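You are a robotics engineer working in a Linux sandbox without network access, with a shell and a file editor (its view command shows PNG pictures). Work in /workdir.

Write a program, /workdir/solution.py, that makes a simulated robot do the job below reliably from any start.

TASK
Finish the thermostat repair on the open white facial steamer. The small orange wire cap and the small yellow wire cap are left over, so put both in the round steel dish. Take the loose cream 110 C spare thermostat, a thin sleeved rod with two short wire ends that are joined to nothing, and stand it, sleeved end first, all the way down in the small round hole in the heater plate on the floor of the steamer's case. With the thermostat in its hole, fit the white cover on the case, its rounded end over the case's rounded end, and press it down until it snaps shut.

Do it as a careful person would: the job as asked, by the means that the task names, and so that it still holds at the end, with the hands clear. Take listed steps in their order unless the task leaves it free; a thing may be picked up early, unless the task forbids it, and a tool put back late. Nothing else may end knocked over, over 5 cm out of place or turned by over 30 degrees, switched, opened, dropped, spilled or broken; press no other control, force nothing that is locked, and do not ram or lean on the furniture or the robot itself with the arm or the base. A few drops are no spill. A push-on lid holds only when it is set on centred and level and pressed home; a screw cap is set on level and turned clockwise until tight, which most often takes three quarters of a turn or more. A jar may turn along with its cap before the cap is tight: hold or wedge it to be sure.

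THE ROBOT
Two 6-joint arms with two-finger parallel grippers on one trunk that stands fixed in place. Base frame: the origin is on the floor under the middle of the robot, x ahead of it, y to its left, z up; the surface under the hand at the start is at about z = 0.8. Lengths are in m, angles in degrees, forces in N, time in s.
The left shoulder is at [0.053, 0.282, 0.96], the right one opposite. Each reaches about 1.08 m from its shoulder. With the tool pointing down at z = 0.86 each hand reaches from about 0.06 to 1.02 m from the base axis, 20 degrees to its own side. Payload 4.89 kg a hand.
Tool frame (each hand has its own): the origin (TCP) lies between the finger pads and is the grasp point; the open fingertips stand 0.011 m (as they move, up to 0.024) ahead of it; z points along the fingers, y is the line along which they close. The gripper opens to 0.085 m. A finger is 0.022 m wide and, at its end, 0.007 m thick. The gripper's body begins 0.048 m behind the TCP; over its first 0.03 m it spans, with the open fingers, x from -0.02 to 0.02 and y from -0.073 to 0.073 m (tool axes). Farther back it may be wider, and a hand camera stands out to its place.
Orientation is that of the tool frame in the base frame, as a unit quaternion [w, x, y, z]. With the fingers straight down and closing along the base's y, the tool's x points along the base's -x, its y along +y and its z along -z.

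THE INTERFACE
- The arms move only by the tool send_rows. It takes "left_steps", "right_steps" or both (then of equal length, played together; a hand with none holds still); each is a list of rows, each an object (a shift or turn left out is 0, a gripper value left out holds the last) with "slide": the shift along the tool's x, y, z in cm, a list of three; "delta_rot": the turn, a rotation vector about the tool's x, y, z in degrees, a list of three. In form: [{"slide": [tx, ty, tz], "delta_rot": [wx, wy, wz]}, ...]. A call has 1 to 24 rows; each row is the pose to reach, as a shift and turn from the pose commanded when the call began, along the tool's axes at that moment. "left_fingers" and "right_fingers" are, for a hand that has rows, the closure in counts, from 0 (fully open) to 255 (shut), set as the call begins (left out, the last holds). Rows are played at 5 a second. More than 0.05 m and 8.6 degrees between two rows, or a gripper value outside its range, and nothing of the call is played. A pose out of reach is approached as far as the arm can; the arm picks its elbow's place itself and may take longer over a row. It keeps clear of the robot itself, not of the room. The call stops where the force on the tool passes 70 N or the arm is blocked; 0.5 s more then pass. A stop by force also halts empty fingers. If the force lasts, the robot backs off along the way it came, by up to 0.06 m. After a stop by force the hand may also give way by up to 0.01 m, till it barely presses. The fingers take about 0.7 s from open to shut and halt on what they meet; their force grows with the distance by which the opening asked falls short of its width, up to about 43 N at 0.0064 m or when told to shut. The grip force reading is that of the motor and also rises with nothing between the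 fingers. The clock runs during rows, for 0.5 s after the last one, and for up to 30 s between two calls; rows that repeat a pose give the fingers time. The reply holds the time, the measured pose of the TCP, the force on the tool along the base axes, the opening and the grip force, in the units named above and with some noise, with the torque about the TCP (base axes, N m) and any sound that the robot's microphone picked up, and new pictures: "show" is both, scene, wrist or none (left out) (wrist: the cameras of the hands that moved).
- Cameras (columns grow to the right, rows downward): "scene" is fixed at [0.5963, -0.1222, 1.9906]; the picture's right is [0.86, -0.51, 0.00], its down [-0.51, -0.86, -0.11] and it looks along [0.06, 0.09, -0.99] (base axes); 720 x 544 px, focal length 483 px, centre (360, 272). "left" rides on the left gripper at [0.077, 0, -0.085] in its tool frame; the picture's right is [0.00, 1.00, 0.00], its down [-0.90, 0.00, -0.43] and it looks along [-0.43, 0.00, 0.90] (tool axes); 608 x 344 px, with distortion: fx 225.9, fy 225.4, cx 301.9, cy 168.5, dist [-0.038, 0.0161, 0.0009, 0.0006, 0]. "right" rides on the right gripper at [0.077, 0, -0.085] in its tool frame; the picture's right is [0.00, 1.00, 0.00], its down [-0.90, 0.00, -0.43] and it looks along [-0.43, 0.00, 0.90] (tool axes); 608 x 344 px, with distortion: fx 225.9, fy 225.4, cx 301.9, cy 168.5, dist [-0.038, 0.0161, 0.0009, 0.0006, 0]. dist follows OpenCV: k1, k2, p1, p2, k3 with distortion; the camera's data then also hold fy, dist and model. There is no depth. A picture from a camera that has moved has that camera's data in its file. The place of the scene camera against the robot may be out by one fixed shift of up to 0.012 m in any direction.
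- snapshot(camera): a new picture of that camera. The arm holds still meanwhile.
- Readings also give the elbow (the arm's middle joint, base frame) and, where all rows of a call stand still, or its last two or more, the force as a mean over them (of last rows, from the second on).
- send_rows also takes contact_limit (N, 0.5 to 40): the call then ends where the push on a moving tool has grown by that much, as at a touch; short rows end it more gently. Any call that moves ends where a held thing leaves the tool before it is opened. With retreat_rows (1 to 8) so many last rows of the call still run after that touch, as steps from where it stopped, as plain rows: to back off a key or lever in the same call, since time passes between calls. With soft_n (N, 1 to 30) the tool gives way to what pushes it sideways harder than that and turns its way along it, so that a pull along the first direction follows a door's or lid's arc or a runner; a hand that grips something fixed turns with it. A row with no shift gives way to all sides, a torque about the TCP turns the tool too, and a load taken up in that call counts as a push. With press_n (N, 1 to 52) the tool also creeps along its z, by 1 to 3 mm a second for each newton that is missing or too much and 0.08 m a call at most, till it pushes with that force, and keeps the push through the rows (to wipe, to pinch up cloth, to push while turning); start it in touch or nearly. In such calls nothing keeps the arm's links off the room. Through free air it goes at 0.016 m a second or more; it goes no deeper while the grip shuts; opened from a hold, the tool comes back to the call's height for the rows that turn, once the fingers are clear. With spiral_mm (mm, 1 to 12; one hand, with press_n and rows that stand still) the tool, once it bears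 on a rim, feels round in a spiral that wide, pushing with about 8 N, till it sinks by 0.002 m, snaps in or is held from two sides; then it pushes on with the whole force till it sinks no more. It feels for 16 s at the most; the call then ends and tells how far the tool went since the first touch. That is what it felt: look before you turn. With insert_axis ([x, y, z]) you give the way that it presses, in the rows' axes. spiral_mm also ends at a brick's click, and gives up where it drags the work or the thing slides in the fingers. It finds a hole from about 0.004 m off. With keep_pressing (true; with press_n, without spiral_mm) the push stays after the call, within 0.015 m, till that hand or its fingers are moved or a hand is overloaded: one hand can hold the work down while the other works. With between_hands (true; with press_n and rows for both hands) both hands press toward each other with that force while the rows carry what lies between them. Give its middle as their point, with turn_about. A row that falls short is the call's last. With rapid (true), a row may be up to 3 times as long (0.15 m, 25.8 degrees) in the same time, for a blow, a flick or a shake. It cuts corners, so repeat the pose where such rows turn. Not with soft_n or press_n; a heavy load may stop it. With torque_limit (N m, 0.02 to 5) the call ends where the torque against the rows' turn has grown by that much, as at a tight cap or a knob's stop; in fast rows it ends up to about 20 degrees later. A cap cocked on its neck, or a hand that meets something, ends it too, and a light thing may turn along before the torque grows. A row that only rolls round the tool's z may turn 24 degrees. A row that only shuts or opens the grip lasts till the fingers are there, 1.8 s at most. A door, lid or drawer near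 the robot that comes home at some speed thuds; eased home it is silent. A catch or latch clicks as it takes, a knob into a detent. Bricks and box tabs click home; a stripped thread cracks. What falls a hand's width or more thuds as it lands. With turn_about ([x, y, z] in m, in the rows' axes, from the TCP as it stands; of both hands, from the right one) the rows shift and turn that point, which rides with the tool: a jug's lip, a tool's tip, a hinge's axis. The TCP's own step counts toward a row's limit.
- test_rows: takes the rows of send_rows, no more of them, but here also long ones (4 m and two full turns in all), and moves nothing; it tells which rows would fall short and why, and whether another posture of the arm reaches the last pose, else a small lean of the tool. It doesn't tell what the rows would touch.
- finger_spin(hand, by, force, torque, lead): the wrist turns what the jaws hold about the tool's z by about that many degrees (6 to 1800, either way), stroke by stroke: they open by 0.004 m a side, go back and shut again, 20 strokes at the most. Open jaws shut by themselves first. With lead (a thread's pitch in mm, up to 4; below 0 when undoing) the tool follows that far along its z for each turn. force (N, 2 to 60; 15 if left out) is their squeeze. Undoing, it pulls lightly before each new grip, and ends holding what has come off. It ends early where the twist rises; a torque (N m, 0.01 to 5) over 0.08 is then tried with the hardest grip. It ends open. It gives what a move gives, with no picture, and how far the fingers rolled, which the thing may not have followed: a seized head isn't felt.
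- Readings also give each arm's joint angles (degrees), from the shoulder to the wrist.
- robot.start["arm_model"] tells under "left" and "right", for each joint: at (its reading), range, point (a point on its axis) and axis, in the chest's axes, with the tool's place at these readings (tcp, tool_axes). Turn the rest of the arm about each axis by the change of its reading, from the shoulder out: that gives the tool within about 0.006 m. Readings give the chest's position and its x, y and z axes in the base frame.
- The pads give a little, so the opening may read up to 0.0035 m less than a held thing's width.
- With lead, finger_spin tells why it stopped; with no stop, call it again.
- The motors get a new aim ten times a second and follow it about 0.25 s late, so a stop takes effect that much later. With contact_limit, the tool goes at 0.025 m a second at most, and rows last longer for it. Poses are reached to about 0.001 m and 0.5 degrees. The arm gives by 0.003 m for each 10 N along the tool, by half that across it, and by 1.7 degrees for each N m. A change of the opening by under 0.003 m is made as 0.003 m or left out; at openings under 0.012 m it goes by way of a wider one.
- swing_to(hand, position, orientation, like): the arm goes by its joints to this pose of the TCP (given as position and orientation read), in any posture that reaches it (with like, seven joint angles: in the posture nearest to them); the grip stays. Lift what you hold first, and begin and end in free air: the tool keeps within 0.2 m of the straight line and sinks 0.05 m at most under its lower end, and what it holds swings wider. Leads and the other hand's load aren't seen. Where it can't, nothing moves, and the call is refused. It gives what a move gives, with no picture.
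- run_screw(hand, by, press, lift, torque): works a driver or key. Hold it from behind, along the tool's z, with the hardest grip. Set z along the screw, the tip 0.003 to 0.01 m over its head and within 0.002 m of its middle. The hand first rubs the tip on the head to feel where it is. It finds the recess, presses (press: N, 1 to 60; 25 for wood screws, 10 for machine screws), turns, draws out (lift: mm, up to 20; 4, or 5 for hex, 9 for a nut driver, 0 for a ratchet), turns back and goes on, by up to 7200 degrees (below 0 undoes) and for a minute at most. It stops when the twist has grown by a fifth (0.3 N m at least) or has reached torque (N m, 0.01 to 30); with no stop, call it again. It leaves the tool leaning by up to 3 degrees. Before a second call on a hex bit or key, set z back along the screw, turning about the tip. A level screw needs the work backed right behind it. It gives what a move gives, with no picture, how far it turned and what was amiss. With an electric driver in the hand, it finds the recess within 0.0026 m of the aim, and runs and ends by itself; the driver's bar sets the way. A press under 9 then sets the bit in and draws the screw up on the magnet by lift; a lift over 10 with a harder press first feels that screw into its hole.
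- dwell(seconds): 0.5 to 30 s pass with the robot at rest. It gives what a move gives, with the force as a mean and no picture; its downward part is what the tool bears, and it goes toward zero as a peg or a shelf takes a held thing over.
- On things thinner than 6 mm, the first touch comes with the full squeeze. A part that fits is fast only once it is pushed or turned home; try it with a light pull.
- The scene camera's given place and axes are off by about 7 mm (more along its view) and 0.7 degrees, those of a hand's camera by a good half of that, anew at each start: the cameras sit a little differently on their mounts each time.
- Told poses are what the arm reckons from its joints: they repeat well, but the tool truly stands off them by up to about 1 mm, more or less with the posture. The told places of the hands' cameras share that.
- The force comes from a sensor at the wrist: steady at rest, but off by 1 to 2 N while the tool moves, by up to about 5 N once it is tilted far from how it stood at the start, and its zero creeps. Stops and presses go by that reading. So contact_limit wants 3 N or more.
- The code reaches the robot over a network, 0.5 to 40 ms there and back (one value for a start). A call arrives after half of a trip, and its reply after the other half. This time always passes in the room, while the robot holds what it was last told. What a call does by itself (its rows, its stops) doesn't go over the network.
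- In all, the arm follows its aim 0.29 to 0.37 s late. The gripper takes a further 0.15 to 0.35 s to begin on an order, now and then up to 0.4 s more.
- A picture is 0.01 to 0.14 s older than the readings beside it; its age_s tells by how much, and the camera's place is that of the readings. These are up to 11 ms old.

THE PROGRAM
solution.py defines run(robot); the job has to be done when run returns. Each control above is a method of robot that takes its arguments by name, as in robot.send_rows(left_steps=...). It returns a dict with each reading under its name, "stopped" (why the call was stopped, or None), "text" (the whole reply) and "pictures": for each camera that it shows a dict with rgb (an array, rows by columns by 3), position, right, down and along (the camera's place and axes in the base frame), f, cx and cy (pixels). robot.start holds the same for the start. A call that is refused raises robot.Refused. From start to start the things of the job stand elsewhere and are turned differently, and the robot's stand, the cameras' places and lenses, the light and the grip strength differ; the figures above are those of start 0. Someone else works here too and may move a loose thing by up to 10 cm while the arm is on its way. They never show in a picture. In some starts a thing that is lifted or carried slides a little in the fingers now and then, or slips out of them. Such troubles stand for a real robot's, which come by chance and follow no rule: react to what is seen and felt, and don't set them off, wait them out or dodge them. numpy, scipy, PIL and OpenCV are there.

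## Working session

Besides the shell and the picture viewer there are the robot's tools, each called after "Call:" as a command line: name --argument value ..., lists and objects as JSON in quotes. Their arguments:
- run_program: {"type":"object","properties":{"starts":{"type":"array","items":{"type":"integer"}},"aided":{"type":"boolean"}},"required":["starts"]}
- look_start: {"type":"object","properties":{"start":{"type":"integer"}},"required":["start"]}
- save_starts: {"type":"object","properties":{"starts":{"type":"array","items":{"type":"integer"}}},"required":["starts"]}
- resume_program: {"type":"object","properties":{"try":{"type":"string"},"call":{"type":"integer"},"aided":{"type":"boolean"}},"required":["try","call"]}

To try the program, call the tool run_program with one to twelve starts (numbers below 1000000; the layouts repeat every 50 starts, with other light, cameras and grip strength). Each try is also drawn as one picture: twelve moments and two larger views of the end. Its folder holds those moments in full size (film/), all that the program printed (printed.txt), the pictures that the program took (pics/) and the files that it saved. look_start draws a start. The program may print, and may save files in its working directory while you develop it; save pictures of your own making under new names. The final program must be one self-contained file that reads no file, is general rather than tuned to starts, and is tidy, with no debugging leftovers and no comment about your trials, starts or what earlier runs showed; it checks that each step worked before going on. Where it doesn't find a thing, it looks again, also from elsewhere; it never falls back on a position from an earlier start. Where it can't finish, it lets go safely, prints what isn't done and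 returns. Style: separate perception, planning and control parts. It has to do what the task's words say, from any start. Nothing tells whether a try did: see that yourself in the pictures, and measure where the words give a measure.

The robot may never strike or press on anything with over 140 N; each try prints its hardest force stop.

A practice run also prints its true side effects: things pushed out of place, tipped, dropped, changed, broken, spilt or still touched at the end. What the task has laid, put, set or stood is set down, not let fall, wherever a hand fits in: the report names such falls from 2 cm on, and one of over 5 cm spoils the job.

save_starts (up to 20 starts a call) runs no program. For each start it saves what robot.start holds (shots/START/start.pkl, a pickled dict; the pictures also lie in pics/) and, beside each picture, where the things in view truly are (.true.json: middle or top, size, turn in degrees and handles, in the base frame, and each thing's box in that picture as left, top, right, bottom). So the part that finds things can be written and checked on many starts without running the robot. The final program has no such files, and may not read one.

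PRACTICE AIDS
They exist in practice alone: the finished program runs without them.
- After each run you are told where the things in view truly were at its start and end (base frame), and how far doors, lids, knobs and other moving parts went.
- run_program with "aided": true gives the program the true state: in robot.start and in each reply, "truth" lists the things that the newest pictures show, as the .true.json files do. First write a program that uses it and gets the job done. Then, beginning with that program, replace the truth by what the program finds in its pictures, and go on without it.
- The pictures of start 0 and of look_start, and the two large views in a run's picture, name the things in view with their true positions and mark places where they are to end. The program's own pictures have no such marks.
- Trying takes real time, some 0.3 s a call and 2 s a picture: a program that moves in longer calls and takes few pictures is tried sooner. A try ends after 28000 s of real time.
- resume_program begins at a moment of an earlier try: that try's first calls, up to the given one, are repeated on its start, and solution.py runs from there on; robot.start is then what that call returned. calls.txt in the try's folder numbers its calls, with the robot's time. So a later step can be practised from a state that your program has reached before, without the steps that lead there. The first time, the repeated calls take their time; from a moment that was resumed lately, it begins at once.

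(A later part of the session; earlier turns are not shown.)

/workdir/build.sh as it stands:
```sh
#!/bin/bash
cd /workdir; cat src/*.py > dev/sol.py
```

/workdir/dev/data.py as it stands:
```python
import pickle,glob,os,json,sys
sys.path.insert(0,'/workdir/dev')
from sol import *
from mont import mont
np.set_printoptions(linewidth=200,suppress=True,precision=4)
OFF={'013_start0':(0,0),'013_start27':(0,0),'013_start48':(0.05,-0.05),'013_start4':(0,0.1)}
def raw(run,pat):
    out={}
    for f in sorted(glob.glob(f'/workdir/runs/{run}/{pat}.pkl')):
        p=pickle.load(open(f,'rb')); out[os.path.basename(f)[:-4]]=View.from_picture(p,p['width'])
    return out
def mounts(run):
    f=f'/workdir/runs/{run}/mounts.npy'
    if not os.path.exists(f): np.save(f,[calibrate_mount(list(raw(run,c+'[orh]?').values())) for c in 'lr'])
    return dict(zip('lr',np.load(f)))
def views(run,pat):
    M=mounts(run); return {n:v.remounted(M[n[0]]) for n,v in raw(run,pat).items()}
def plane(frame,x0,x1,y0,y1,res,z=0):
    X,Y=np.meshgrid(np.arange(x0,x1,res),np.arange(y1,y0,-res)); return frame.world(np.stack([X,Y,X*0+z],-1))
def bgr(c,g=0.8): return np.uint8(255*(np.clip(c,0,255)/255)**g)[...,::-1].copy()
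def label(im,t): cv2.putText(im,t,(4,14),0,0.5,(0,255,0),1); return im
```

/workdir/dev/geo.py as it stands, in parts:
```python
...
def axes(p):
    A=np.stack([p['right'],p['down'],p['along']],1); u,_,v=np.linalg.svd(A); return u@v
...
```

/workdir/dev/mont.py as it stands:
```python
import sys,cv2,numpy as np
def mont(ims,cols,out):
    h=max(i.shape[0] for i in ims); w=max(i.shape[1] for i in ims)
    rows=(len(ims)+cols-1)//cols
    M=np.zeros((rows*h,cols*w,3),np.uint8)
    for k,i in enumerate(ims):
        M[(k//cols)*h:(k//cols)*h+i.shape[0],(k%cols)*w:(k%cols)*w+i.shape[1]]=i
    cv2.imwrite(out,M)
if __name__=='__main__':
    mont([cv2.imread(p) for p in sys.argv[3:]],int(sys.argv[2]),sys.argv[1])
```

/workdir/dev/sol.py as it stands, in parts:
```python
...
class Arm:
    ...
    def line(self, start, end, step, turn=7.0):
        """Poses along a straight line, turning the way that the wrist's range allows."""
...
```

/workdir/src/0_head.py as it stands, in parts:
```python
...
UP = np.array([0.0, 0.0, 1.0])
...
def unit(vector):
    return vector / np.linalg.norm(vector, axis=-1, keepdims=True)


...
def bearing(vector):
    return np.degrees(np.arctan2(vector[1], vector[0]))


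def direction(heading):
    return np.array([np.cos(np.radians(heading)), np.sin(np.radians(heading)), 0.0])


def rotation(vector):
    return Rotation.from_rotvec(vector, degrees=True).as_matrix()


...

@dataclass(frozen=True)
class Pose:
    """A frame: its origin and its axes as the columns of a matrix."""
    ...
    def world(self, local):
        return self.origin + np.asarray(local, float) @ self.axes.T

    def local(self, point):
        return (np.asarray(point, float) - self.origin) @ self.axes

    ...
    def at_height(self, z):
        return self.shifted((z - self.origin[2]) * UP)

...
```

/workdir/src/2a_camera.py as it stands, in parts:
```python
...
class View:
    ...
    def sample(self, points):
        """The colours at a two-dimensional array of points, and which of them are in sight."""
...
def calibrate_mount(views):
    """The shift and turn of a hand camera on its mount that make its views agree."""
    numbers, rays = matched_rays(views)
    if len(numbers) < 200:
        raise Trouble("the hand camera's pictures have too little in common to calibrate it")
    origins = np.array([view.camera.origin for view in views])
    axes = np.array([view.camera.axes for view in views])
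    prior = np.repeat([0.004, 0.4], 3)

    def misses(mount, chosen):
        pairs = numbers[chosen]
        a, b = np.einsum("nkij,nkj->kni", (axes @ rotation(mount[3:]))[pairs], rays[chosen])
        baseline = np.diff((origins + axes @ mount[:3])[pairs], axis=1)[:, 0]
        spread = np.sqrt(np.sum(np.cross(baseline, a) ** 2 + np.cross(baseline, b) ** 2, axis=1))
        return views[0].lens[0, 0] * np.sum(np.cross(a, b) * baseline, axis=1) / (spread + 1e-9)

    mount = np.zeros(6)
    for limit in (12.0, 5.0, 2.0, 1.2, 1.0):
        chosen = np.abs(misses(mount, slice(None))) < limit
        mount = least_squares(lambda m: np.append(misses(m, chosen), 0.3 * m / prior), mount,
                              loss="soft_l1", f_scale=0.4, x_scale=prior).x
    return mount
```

View /workdir/view/a.png

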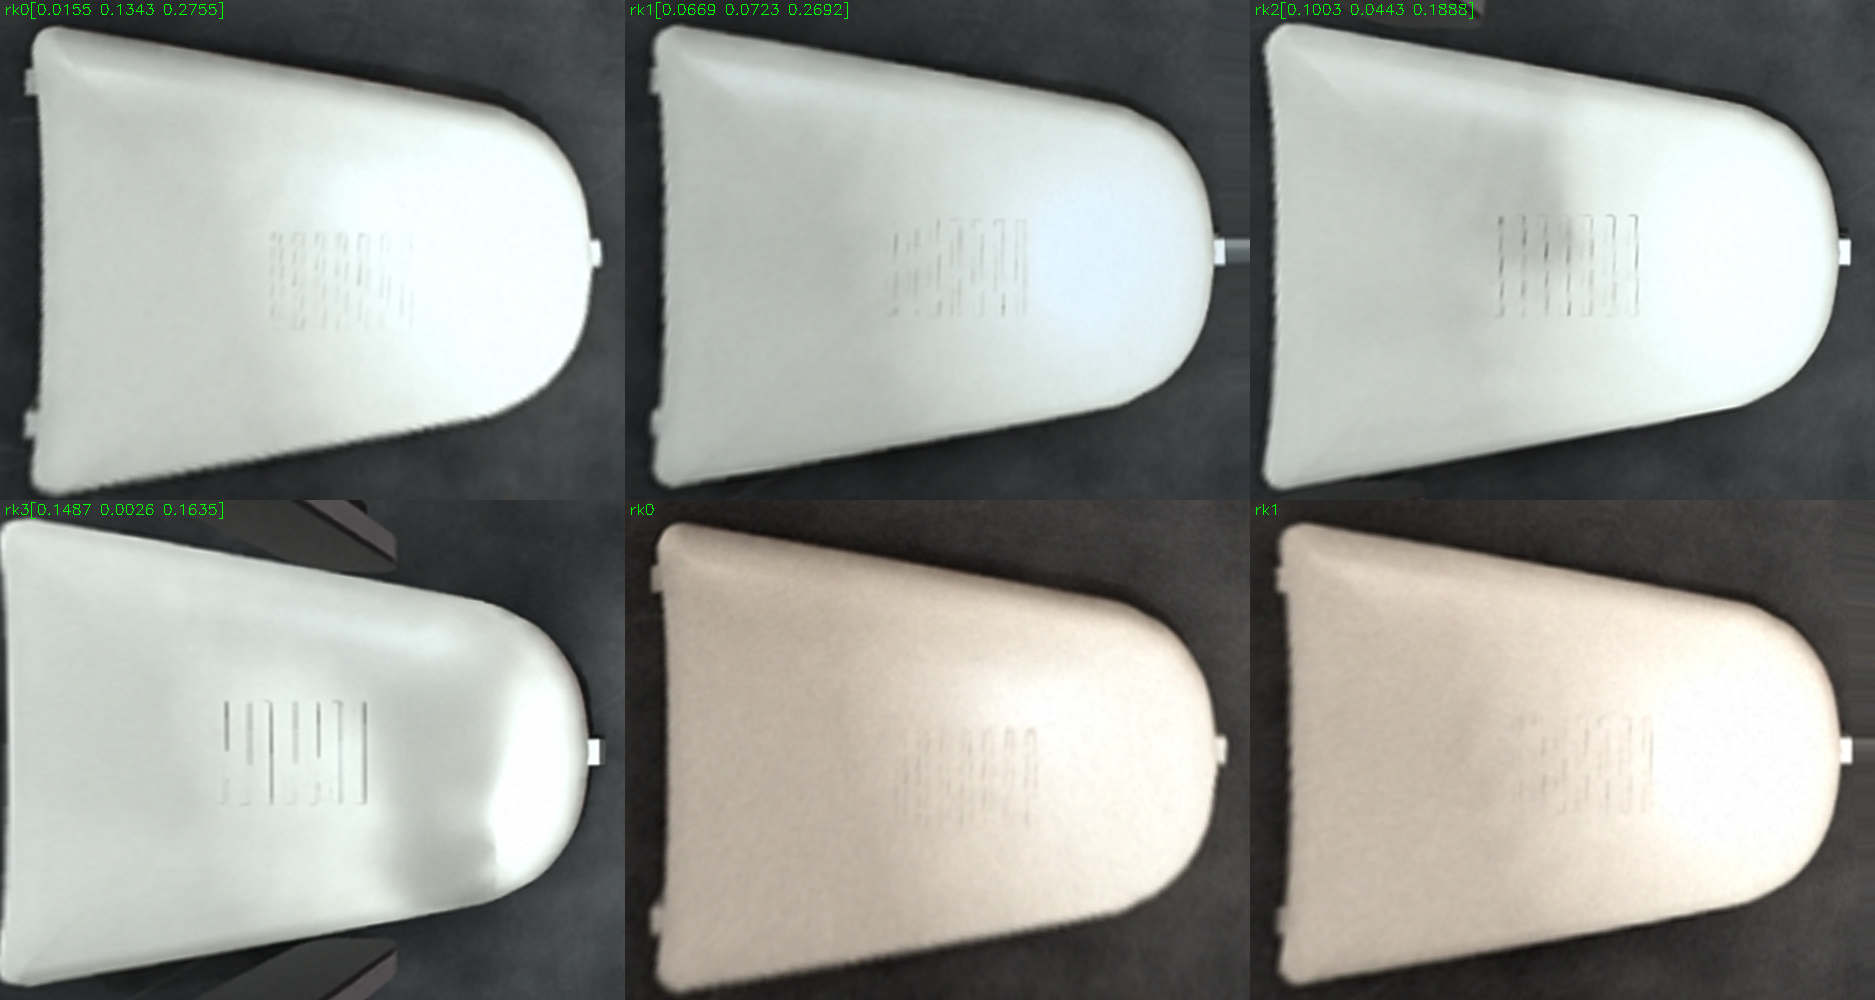

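View /workdir/view/b.png

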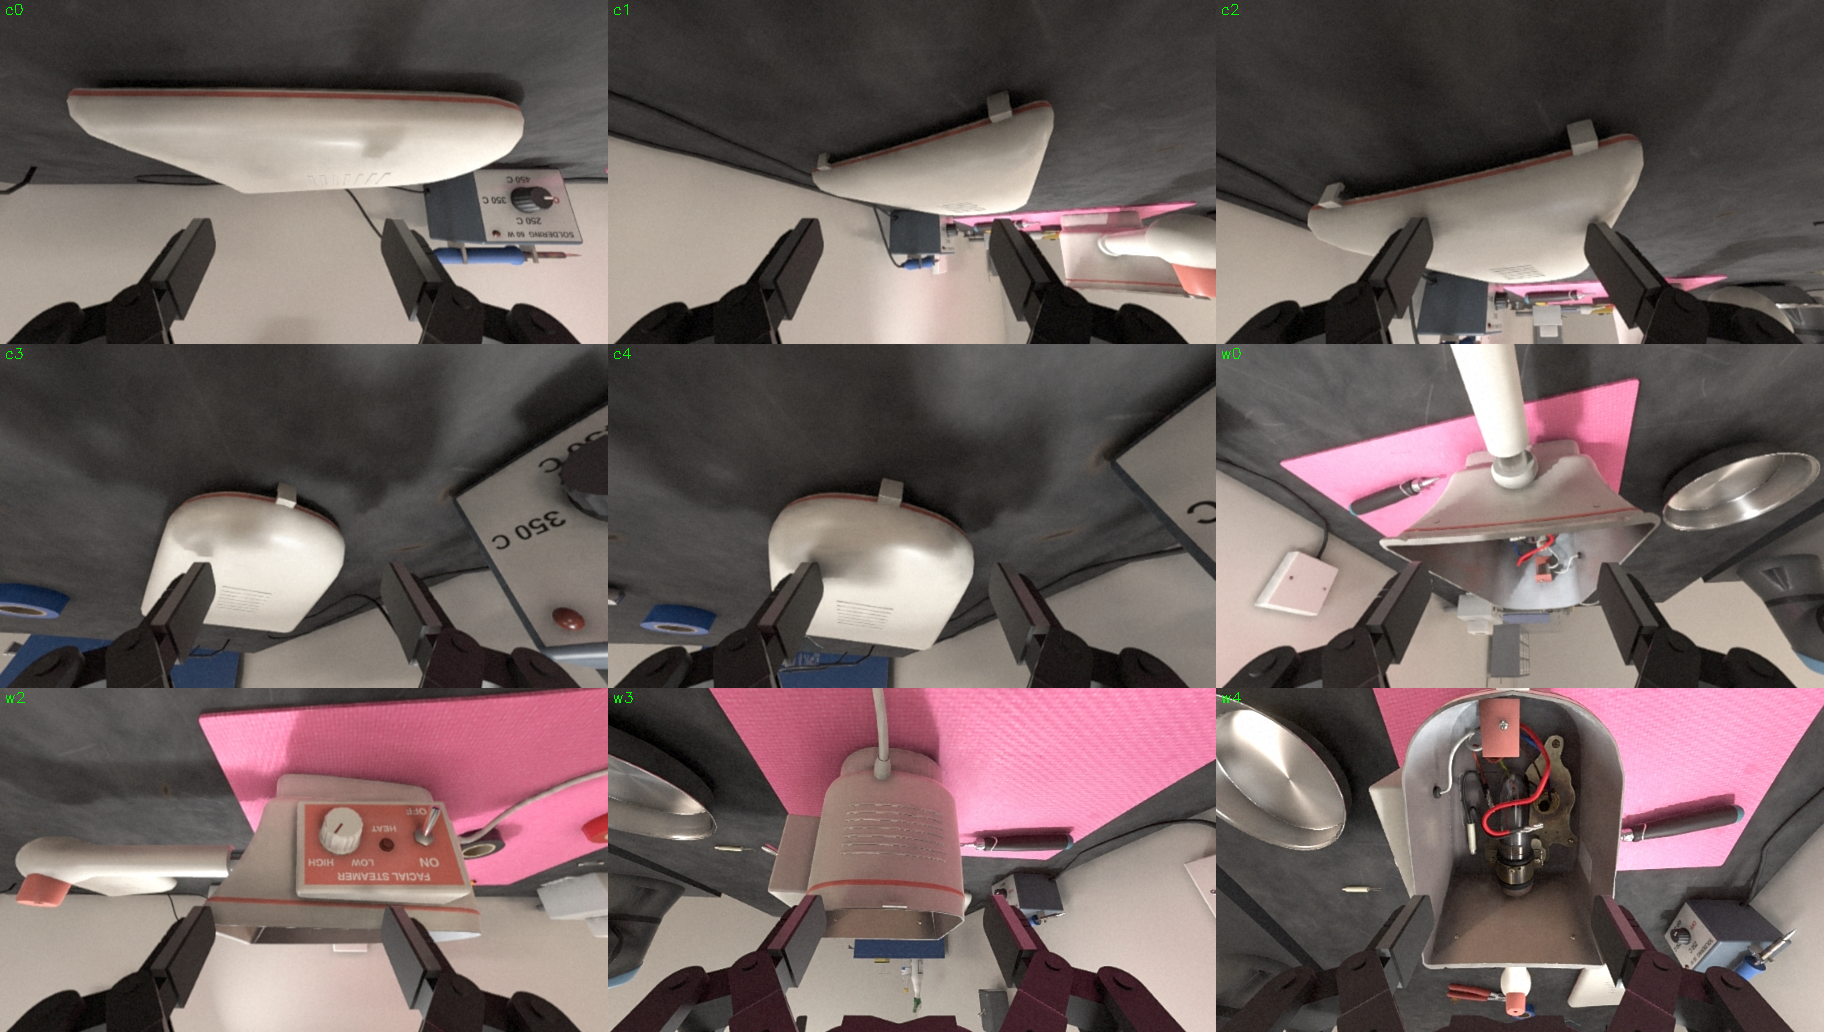

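```bash
cd /workdir; cat > src/1_shapes.py <<'E'
# ---------------------------------------------------------------------------------------
# The shapes of the things
# ---------------------------------------------------------------------------------------

@dataclass(frozen=True, eq=False)
class Shape:
    """A level outline with its outward normals, and the wall above it as (inset, height)."""
    points: np.ndarray
    normals: np.ndarray
    wall: np.ndarray

    @staticmethod
    def from_edges(edges, wall=((0.0, 0.0),), spacing=0.004):
        """Builds it of polygonal lines on the side y > 0, from +x to -x, and their mirror."""
        points, normals = [], []
        for start, end in (pair for edge in edges for pair in itertools.pairwise(np.array(edge))):
            count = max(1, round(np.linalg.norm(end - start) / spacing))
            along = unit(end - start)
            points += [[*(start + (end - start) * (k + 0.5) / count), 0] for k in range(count)]
            normals += [[along[1], -along[0], 0]] * count
        mirrored = [np.vstack([half, np.multiply(half, [1, -1, 1])]) for half in (points, normals)]
        return Shape(*mirrored, np.array(wall))

    @staticmethod
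    def circle(radius):
        return Shape.from_edges([[radius * direction(a)[:2] for a in range(0, 181, 5)]])

    def silhouette(self, eye):
        """For each point of the outline, the point of its wall that stands out farthest."""
        inset, height = self.wall.T
        outside = np.sum((eye - self.points) * self.normals, axis=1)
        level = np.argmax((-inset - outside[:, None]) / (eye[2] - height), axis=1)
        return self.points - self.normals * inset[level, None] + UP * height[level, None]


BENCH_Z = 0.80

# The case and its cover share one outline, with x toward the rounded nose.
STEAMER_EDGES = (
    ((0.1072, 0.0090), (0.1058, 0.0160), (0.1030, 0.0255), (0.0990, 0.0340), (0.0935, 0.0420),
     (0.0870, 0.0488), (0.0800, 0.0535), (0.0730, 0.0568), (0.0200, 0.0662), (-0.0400, 0.0768),
     (-0.1020, 0.0880)),
    ((-0.1128, 0.0560), (-0.1118, 0.0400), (-0.1112, 0.0200), (-0.1110, 0.0)))
RIM = Shape.from_edges(STEAMER_EDGES)
RIM_Z = 0.945
COVER = Shape.from_edges(STEAMER_EDGES, wall=((0, 0), (0, 0.006), (0.003, 0.012), (0.009, 0.018)))
COVER_FEET = 0.009

DISH = Shape.circle(0.075)
DISH_RIM_Z = 0.842


E
cat > src/2b_outline.py <<'E'
# ---------------------------------------------------------------------------------------
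# Perception: large things, by their outlines
# ---------------------------------------------------------------------------------------

BENCH_AREA = (0.15, 1.10, -0.75, 0.75)      # least and greatest x, least and greatest y


def around(point, radius):
    return point[0] - radius, point[0] + radius, point[1] - radius, point[1] + radius


def level_grid(area, z, cell):
    """Points of a level plane, with x growing along the columns and y along the rows."""
    x, y = np.meshgrid(np.arange(area[0], area[1], cell), np.arange(area[2], area[3], cell))
    return np.stack([x, y, np.full_like(x, z)], axis=-1)


def edge_maps(views, grid, bins):
    """For each of so many directions, how well the views agree on an edge across it."""
    total = np.zeros((bins, *grid.shape[:2]), np.float32)
    count = np.zeros(grid.shape[:2], np.float32)
    for view in views:
        colours, seen = view.sample(grid)
        seen = cv2.erode(np.uint8(seen), np.ones((5, 5))).astype(np.float32)
        image = cv2.GaussianBlur(np.log(colours + 20), None, 0.7)
        dx, dy = (cv2.Sobel(image, -1, *order, scale=1 / 8) for order in ((1, 0), (0, 1)))
        xx, yy, xy = (product.mean(axis=2) for product in (dx * dx, dy * dy, dx * dy))
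        for k in range(bins):
            angle = 2 * np.pi * k / bins
            total[k] += seen * ((xx - yy) * np.cos(angle) + 2 * xy * np.sin(angle)) / (xx + yy + 0.003)
        count += seen
    return total / (count + 0.3 * np.sqrt(len(views)))


def search_outline(views, shape, z, area, headings, cell=0.004, bins=16):
    """The level pose at height z in which the outline best matches edges, and its score."""
    margin = int(np.abs(shape.points).max() * 1.4 / cell)
    grid = level_grid(np.add(area, np.array([-1, 1, -1, 1]) * margin * cell), z, cell)
    maps = [cv2.blur(m, (2, 2)) for m in edge_maps(views, grid, bins)]
    rows, columns = (size - 2 * margin for size in grid.shape[:2])
    best = None, -1.0
    for heading in headings:
        frame = Pose.level(np.zeros(3), heading)
        offsets = np.rint(frame.world(shape.points[::2]) / cell + 0.5).astype(int) + margin
        kinds = np.rint(bearing(frame.world(shape.normals[::2]).T) * bins / 180).astype(int) % bins
        score = sum(maps[k][y:y + rows, x:x + columns] for (x, y, _), k in zip(offsets, kinds))
        row, column = np.unravel_index(np.argmax(score), score.shape)
        if score[row, column] / len(kinds) > best[1]:
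            best = (Pose.level(grid[row + margin, column + margin], heading),
                    score[row, column] / len(kinds))
    return best


def find_edges(view, points, normals, reach):
    """Where a pale body ends, within reach of each point along its normal, and which were found."""
    step = 0.00025
    offsets = np.arange(-reach - 0.002, reach + 0.002, step)
    tangents = np.cross(UP, normals)
    lines = points[:, None] + offsets[:, None] * normals[:, None]
    samples = [view.sample(lines + side * tangents[:, None]) for side in (-0.0012, 0, 0.0012)]
    colours = np.mean([colour for colour, _ in samples], axis=0)
    seen = np.all([mask for _, mask in samples], axis=(0, 2))
    slope = np.gradient(cv2.GaussianBlur(colours, (9, 1), 1.6), axis=1) * 0.001 / step
    tint = np.stack([slope[..., 0] - slope[..., 1], slope[..., 2] - slope[..., 1]], axis=-1)
    strength = np.hypot(np.maximum(-slope.mean(axis=2), 0), np.linalg.norm(tint, axis=2))
    peak = np.argmax(strength * np.exp(-0.5 * (offsets / (1.2 * reach)) ** 2), axis=1)
    weights = np.maximum(strength - 0.6 * strength[np.arange(len(peak)), peak, None], 0)
    weights *= np.abs(offsets - offsets[peak, None]) < 0.0016
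    found = weights @ offsets / (weights.sum(axis=1) + 1e-9)
    strong = strength[np.arange(len(peak)), peak] > 8
    return points + found[:, None] * normals, seen, seen & strong & (np.abs(found) < reach)


LEVEL = (0.02, 0.02, 1e-5, 1e-3, 1e-3, 10.0)    # how far a fit may shift and turn a pose


def fit_outline(views, shape, guess, freedom=LEVEL, reaches=(0.008, 0.003, 0.002)):
    """Refines a pose on the silhouette; also gives the share of the outline that agrees."""
    spread = np.append(freedom, 0.0005)

    def posed(change):
        return guess @ Pose(change[:3], rotation(change[3:6]))

    change = np.zeros(7)
    for reach in reaches:
        pose, sightings, in_sight = posed(change), [], 0
        for view in views:
            points = shape.silhouette(pose.local(view.camera.origin))
            normals = shape.normals @ pose.axes.T
            edges, seen, found = find_edges(view, pose.world(points), normals, reach)
            planes = unit(np.cross(np.cross(UP, normals), edges - view.camera.origin))
            planes *= np.sign(np.sum(planes * normals, axis=1))[:, None]
            sightings.append(np.hstack([points, planes, edges])[found])
            in_sight += seen.sum()
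        points, planes, edges = np.hsplit(np.vstack(sightings), 3)
        if len(points) < 20:
            return guess, 0.0

        def misses(trial):
            return np.sum((posed(trial).world(points) - edges) * planes, axis=1) + trial[6]

        change = least_squares(lambda c: np.append(misses(c) / (0.15 * reach), 0.3 * c / spread),
                               change, loss="cauchy", x_scale=spread).x
    return posed(change), np.sum(np.abs(misses(change)) < 0.001) / in_sight


E
./build.sh; cat > /tmp/a.py <<'E'
import sys; sys.path.insert(0,'/workdir/dev')
from data import *
import time
for run in OFF:
    o=np.r_[OFF[run],0]
    R=list(raw(run,'[lr]o?').values()); t=time.time()
    c,s=search_outline(R,RIM,RIM_Z,BENCH_AREA,range(0,360,4)); print(run,'case',c.origin-o,c.heading,s,time.time()-t)
    V=list(views(run,'[lr]o?').values()); A=list(views(run,'[lr][orh]?').values())
    for W in (V,A):
        k,s=search_outline(W,COVER,0.815,BENCH_AREA,range(0,360,4)); print('  cover',k.origin-o,k.heading,s)
        d,s=search_outline(W,DISH,DISH_RIM_Z,BENCH_AREA,[0]); print('  dish',d.origin,s)
    d,q=fit_outline(list(views(run,'ld?').values()),DISH,d); print('  dishfit',d.origin,q)
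    for h in 'lr':
        f,q=fit_outline(list(views(run,h+'[rh]?').values()),RIM,c); print('  fit',h,f.origin-o,f.heading,q)
    for n,v in views(run,'rk?').items():
        f,q=fit_outline([v],COVER,k.at_height(0.809)); print('  fit',n,f.origin-o,f.heading,q)
E
python3 /tmp/a.py
```

```text
013_start0 case [ 0.646 -0.002  0.945] 92.0 0.4700115969146419 0.602616548538208
  cover [ 0.854 -0.422  0.815] 100.0 0.6597237306756504
  dish [0.394 0.026 0.842] 0.7510923924480593
  cover [ 0.854 -0.426  0.815] 100.0 0.7278428058583934
  dish [0.394 0.026 0.842] 0.8017974197354603
  dishfit [0.3934 0.0258 0.842 ] 1.0
  fit l [ 0.6449 -0.0062  0.9438] 90.01568595243992 0.8395904436860068
  fit r [ 0.6449 -0.0062  0.944 ] 90.04305296419422 0.8376127689104789
  fit rk0 [ 0.8517 -0.4216  0.809 ] 97.84615504485743 0.4097222222222222
  fit rk1 [ 0.8513 -0.4205  0.809 ] 97.86440495840228 0.5683453237410072
  fit rk2 [ 0.8528 -0.4218  0.809 ] 98.27213838826682 0.6138613861386139
  fit rk3 [ 0.8513 -0.4252  0.809 ] 97.60184300070286 0.7692307692307693
013_start27 case [ 0.646 -0.002  0.945] 92.0 0.4666129598330923 0.5574426651000977
  cover [ 0.858 -0.426  0.815] 100.0 0.6765500834744199
  dish [0.314 0.082 0.842] 0.6927581128257639
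  cover [ 0.854 -0.426  0.815] 100.0 0.7216900577142904
  dish [0.314 0.082 0.842] 0.7525565625671707
  dishfit [0.3129 0.0835 0.842 ] 1.0
  fit l [ 0.6452 -0.0055  0.9435] 89.96412642311248 0.757190635451505
  fit r [ 0.6458 -0.0065  0.945 ] 90.01868365192605 0.8621883656509696
  fit rk0 [ 0.8521 -0.423   0.809 ] 97.7923029362733 0.3333333333333333
  fit rk1 [ 0.8521 -0.4211  0.809 ] 97.93906833878155 0.6884057971014492
  fit rk2 [ 0.8536 -0.4226  0.809 ] 98.398750242752 0.6057692307692307
  fit rk3 [ 0.852  -0.4263  0.809 ] 97.64031437751163 0.75
013_start48 case [ 0.644 -0.004  0.945] 88.0 0.49197658115838816 0.5279440879821777
  cover [ 0.856 -0.424  0.815] 100.0 0.605959359557251
  dish [0.422 0.23  0.842] 0.6950108321771009
  cover [ 0.852 -0.424  0.815] 100.0 0.6640301279351951
  dish [0.426 0.226 0.842] 0.7258868141728325
  dishfit [0.4244 0.2286 0.842 ] 1.0
  fit l [ 0.6449 -0.0075  0.9456] 89.84769501269322 0.8553054662379421
  fit r [ 0.6445 -0.0068  0.9442] 89.8765654775462 0.8591455273698264
  fit rk0 [ 0.8512 -0.4212  0.809 ] 97.89427593714937 0.6041666666666666
  fit rk1 [ 0.8506 -0.4201  0.809 ] 97.91167679218093 0.7622377622377622
  fit rk2 [ 0.8518 -0.4214  0.809 ] 98.14619597774524 0.6019417475728155
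  fit rk3 [ 0.8509 -0.426   0.809 ] 97.70647094936207 0.4666666666666667
013_start4 case [ 0.646 -0.006  0.945] 88.0 0.5265510631038965 0.46795082092285156
  cover [ 0.858 -0.422  0.815] 100.0 0.6806711532811037
  dish [0.342 0.13  0.842] 0.7024117087679637
  cover [ 0.854 -0.426  0.815] 100.0 0.7028884642045963
  dish [0.342 0.13  0.842] 0.7567998659482122
  dishfit [0.341  0.1305 0.842 ] 0.9861111111111112
  fit l [ 0.6449 -0.0056  0.944 ] 89.92210557724654 0.7858117326057299
  fit r [ 0.6458 -0.0063  0.9446] 90.09240663147314 0.8233618233618234
  fit rk0 [ 0.8519 -0.425   0.809 ] 95.66439960216134 0.2361111111111111
  fit rk1 [ 0.8539 -0.4248  0.809 ] 98.35106588776722 0.21212121212121213
  fit rk2 [ 0.8513 -0.4248  0.809 ] 97.53580877521979 0.6538461538461539
  fit rk3 [ 0.854 -0.426  0.809] 100.0 0.0
```

```bash
cd /workdir; python3 - <<'E'
s=open('src/2b_outline.py').read()
old=s[s.index("        def misses(trial):"):]
new='''        def misses(trial):
            return np.sum((posed(trial).world(points) - edges) * planes, axis=1) + trial[6]

        change = robust_fit(misses, change, spread, 0.15 * reach)
    return posed(change), np.sum(np.abs(misses(change)) < 0.001) / in_sight


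'''
s=s.replace(old,new)
open('src/2b_outline.py','w').write(s)
s=open('src/0_head.py').read()
s=s.replace('''@dataclass(frozen=True)
class Pose:''','''def robust_fit(misses, start, spread, noise):
    """The values, expected within `spread` of zero, for which most misses are within noise."""
    def residuals(values):
        miss = misses(values) / noise
        return np.append(np.sign(miss) * np.sqrt(np.log1p(miss ** 2)), values / spread)

    return least_squares(residuals, start, x_scale=spread).x


@dataclass(frozen=True)
class Pose:''')
open('src/0_head.py','w').write(s)
s=open('src/2a_camera.py').read()
a=s.index("        mount = least_squares"); b=s.index("    return mount")
s=s[:a]+"        mount = robust_fit(lambda trial: misses(trial, chosen), mount, spread, 0.5 * limit)\n"+s[b:]
s=s.replace("    prior = np.repeat","    spread = np.repeat").replace("        spread = np.sqrt(np.sum(np.cross","        scale = np.sqrt(np.sum(np.cross").replace("/ (spread + 1e-9)","/ (scale + 1e-9)")
open('src/2a_camera.py','w').write(s)
E
./build.sh; rm runs/013*/mounts.npy; cat > /tmp/a.py <<'E'
import sys; sys.path.insert(0,'/workdir/dev')
from data import *
import matplotlib; matplotlib.use('Agg'); import matplotlib.pyplot as plt
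fig,ax=plt.subplots(2,3,figsize=(18,10)); D=[]
for run in OFF:
    print(mounts(run))
    o=np.r_[OFF[run],0]
    for h in 'lr':
        V=list(views(run,h+'[rh]?').values())
        f,q=fit_outline(V,RIM,Pose.level(o+[0.645,-0.007,0.945],90)); print(run,h,f.origin-o,f.heading,q)
        for v in V:
            P=f.world(RIM.points); N=RIM.normals@f.axes.T
            e,seen,found=find_edges(v,P,N,0.003); s=np.sum((P-v.camera.origin)*N,1)/(v.camera.origin[2]-0.945)
            D+=[(i,np.dot(e[i]-P[i],N[i]),s[i]) for i in np.flatnonzero(found)]
D=np.array(D); n=len(RIM.points)//2
ax[0,0].plot(D[:,0],D[:,1]*1e3,'.',ms=2,alpha=.4); med=np.array([np.median(D[D[:,0]==i,1]) for i in range(2*n)]); ax[0,0].plot(med*1e3,'r')
ax[0,1].plot(D[:,2],(D[:,1]-med[D[:,0].astype(int)])*1e3,'.',ms=2,alpha=.4)
ax[0,2].plot(RIM.points[:n,0],med[:n]*1e3,'.-');ax[0,2].plot(RIM.points[:n,0],med[n:]*1e3,'.-')
for run in OFF:
    o=np.r_[OFF[run],0]; f=Pose.level(o+[0.852,-0.428,0.809],98)
    M=mounts(run)
    for v in views(run,'r[kr]?').values():
        P=f.world(RIM.points); N=RIM.normals@f.axes.T
        s=np.sum((P-v.camera.origin)*N,1)/(v.camera.origin[2]-0.809)
        P0=P+N*(np.maximum(s,0)*0.01)[:,None]
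        e,seen,found=find_edges(v,P0,N,0.012); d=np.sum((e-P)*N,1)
        for k,m in enumerate([RIM.points[:,0]>0.073,(RIM.points[:,0]<0.073)&(RIM.points[:,0]>-0.103),RIM.points[:,0]<-0.103]):
            ax[1,k].plot(s[m&found],d[m&found]*1e3,'.',ms=3); ax[1,k].grid(True)
plt.tight_layout(); plt.savefig('/workdir/view/a.png',dpi=90)
E
python3 /tmp/a.py
```

```text
Traceback (most recent call last):
  File "/tmp/a.py", line 3, in <module>
    import matplotlib; matplotlib.use('Agg'); import matplotlib.pyplot as plt
    ^^^^^^^^^^^^^^^^^
ModuleNotFoundError: No module named 'matplotlib'
```

View /workdir/view/a.png

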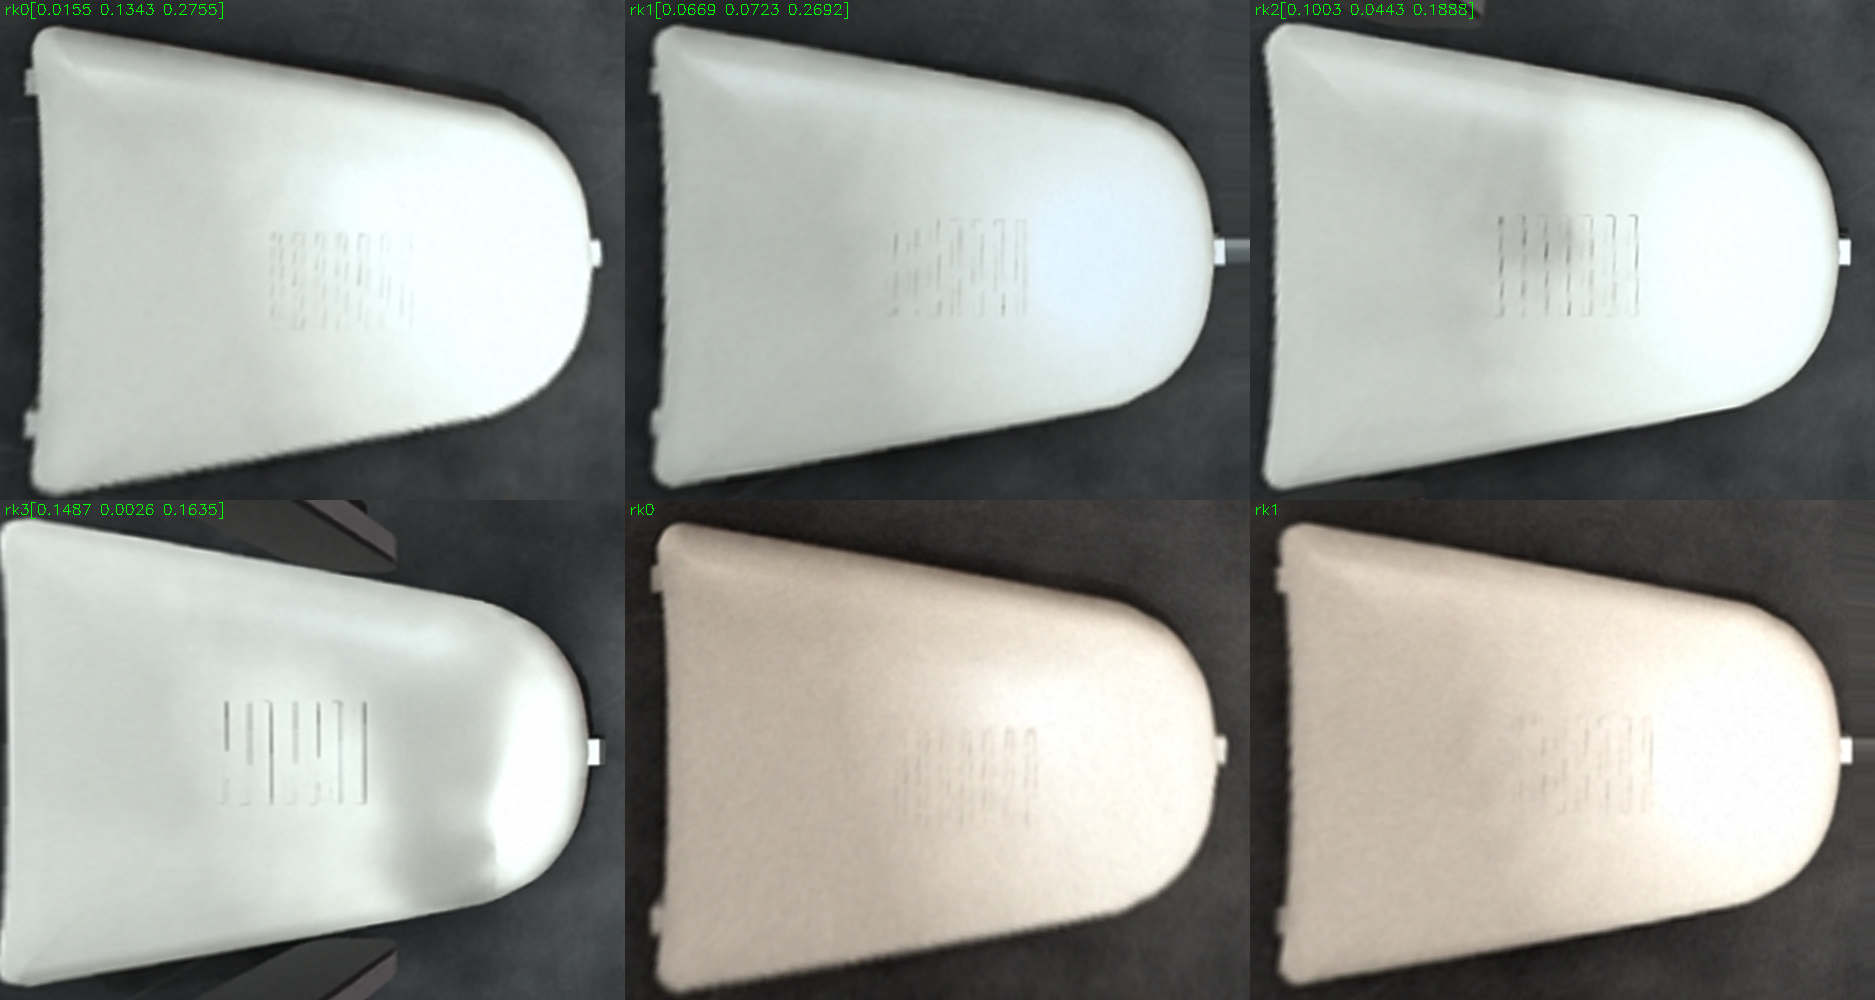

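```bash
cd /workdir; cat >> dev/data.py <<'E'
class Plot:
    def __init__(s,x0,x1,y0,y1,dx,dy,t='',w=600,h=400):
        s.a=(x0,x1,y0,y1,w,h); s.im=np.full((h,w,3),255,np.uint8)
        for x in np.arange(np.ceil(x0/dx)*dx,x1,dx): u,_=s.px(x,0); cv2.line(s.im,(u,0),(u,h),(220,)*3); cv2.putText(s.im,f'{x:.3g}' if abs(x)>1e-9 else '0',(u+2,h-4),0,0.35,(0,0,0))
        for y in np.arange(np.ceil(y0/dy)*dy,y1,dy): _,v=s.px(0,y); cv2.line(s.im,(0,v),(w,v),(220,)*3); cv2.putText(s.im,f'{y:.3g}' if abs(y)>1e-9 else '0',(2,v-2),0,0.35,(0,0,0))
        cv2.putText(s.im,t,(40,14),0,0.5,(0,120,0))
    def px(s,x,y): x0,x1,y0,y1,w,h=s.a; return int((x-x0)/(x1-x0)*w),int((y1-y)/(y1-y0)*h)
    def pts(s,X,Y,c=(200,0,0),r=0):
        for x,y in zip(X,Y):
            if np.isfinite(x+y): cv2.circle(s.im,s.px(x,y),r,c,-1)
        return s
E
cat > /tmp/a.py <<'E'
import sys; sys.path.insert(0,'/workdir/dev')
from data import *
D=[]
for run in OFF:
    print(mounts(run))
    o=np.r_[OFF[run],0]
    for h in 'lr':
        V=list(views(run,h+'[rh]?').values())
        f,q=fit_outline(V,RIM,Pose.level(o+[0.645,-0.007,0.945],90)); print(run,h,f.origin-o,f.heading,q)
        for v in V:
            P=f.world(RIM.points); N=RIM.normals@f.axes.T
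            e,seen,found=find_edges(v,P,N,0.003); s=np.sum((P-v.camera.origin)*N,1)/(v.camera.origin[2]-0.945)
            D+=[(i,np.dot(e[i]-P[i],N[i]),s[i]) for i in np.flatnonzero(found)]
D=np.array(D); n=len(RIM.points)//2
med=np.array([np.median(D[D[:,0]==i,1]) for i in range(2*n)])
PL=[Plot(0,2*n,-3,3,10,1,'idx').pts(D[:,0]+np.random.rand(len(D))*.6,D[:,1]*1e3).pts(range(2*n),med*1e3,(0,0,255),2),
 Plot(-1,1,-3,3,.2,1,'slope').pts(D[:,2],(D[:,1]-med[D[:,0].astype(int)])*1e3),
 Plot(-.12,.12,-2,2,.02,.5,'x').pts(RIM.points[:n,0],med[:n]*1e3,r=2).pts(RIM.points[:n,0],med[n:]*1e3,(0,0,255),2)]
PL+=[Plot(-1,2,-10,30,.25,5,t) for t in ('nose','side','tail')]
for run in OFF:
    o=np.r_[OFF[run],0]; f=Pose.level(o+[0.852,-0.428,0.809],98)
    for v in views(run,'r[kro]?').values():
        P=f.world(RIM.points); N=RIM.normals@f.axes.T
        s=np.sum((P-v.camera.origin)*N,1)/(v.camera.origin[2]-0.809)
        P0=P+N*(np.maximum(s,0)*0.01)[:,None]
        e,seen,found=find_edges(v,P0,N,0.012); d=np.sum((e-P)*N,1)
        for k,m in enumerate([RIM.points[:,0]>0.073,(RIM.points[:,0]<0.073)&(RIM.points[:,0]>-0.103),RIM.points[:,0]<-0.103]):
            PL[3+k].pts(s[m&found],d[m&found]*1e3,r=1)
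mont([p.im for p in PL],3,'/workdir/view/a.png')
E
python3 /tmp/a.py
```

```text
{'l': array([0.0028, 0.001 , 0.0001, 0.0509, 0.0782, 0.0045]), 'r': array([ 0.0025, -0.0029,  0.0064,  0.2758, -0.2105, -0.0438])}
013_start0 l [ 0.6448 -0.0066  0.945 ] 90.08961570249038 0.8194921070693205
013_start0 r [ 0.6449 -0.0065  0.945 ] 90.07019002085227 0.8340277777777778
{'l': array([ 0.0047, -0.0015, -0.0026,  0.3806, -0.3169,  0.2014]), 'r': array([-0.0024,  0.0014,  0.0012,  0.1156, -0.3391, -0.2432])}
013_start27 l [ 0.6452 -0.0061  0.945 ] 90.00489830698761 0.7369127516778523
013_start27 r [ 0.6458 -0.0069  0.945 ] 90.02318157634292 0.8494475138121547
{'l': array([-0.0019, -0.0025,  0.0002, -0.1276, -0.0705, -0.2168]), 'r': array([-0.0038,  0.0032, -0.003 ,  0.6124,  0.0162,  0.2921])}
013_start48 l [ 0.6449 -0.0083  0.945 ] 89.96650912178576 0.7606837606837606
013_start48 r [ 0.6445 -0.0068  0.945 ] 89.90202674796811 0.8668896321070234
{'l': array([-0.0016, -0.0042,  0.0045,  0.2728,  0.2326, -0.1035]), 'r': array([-0.0012,  0.0036,  0.0067, -0.1256,  0.6338, -0.2922])}
013_start4 l [ 0.6448 -0.0061  0.945 ] 89.9885394597547 0.7771701982228298
013_start4 r [ 0.6458 -0.0067  0.945 ] 90.0033021361134 0.8195631528964862
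```

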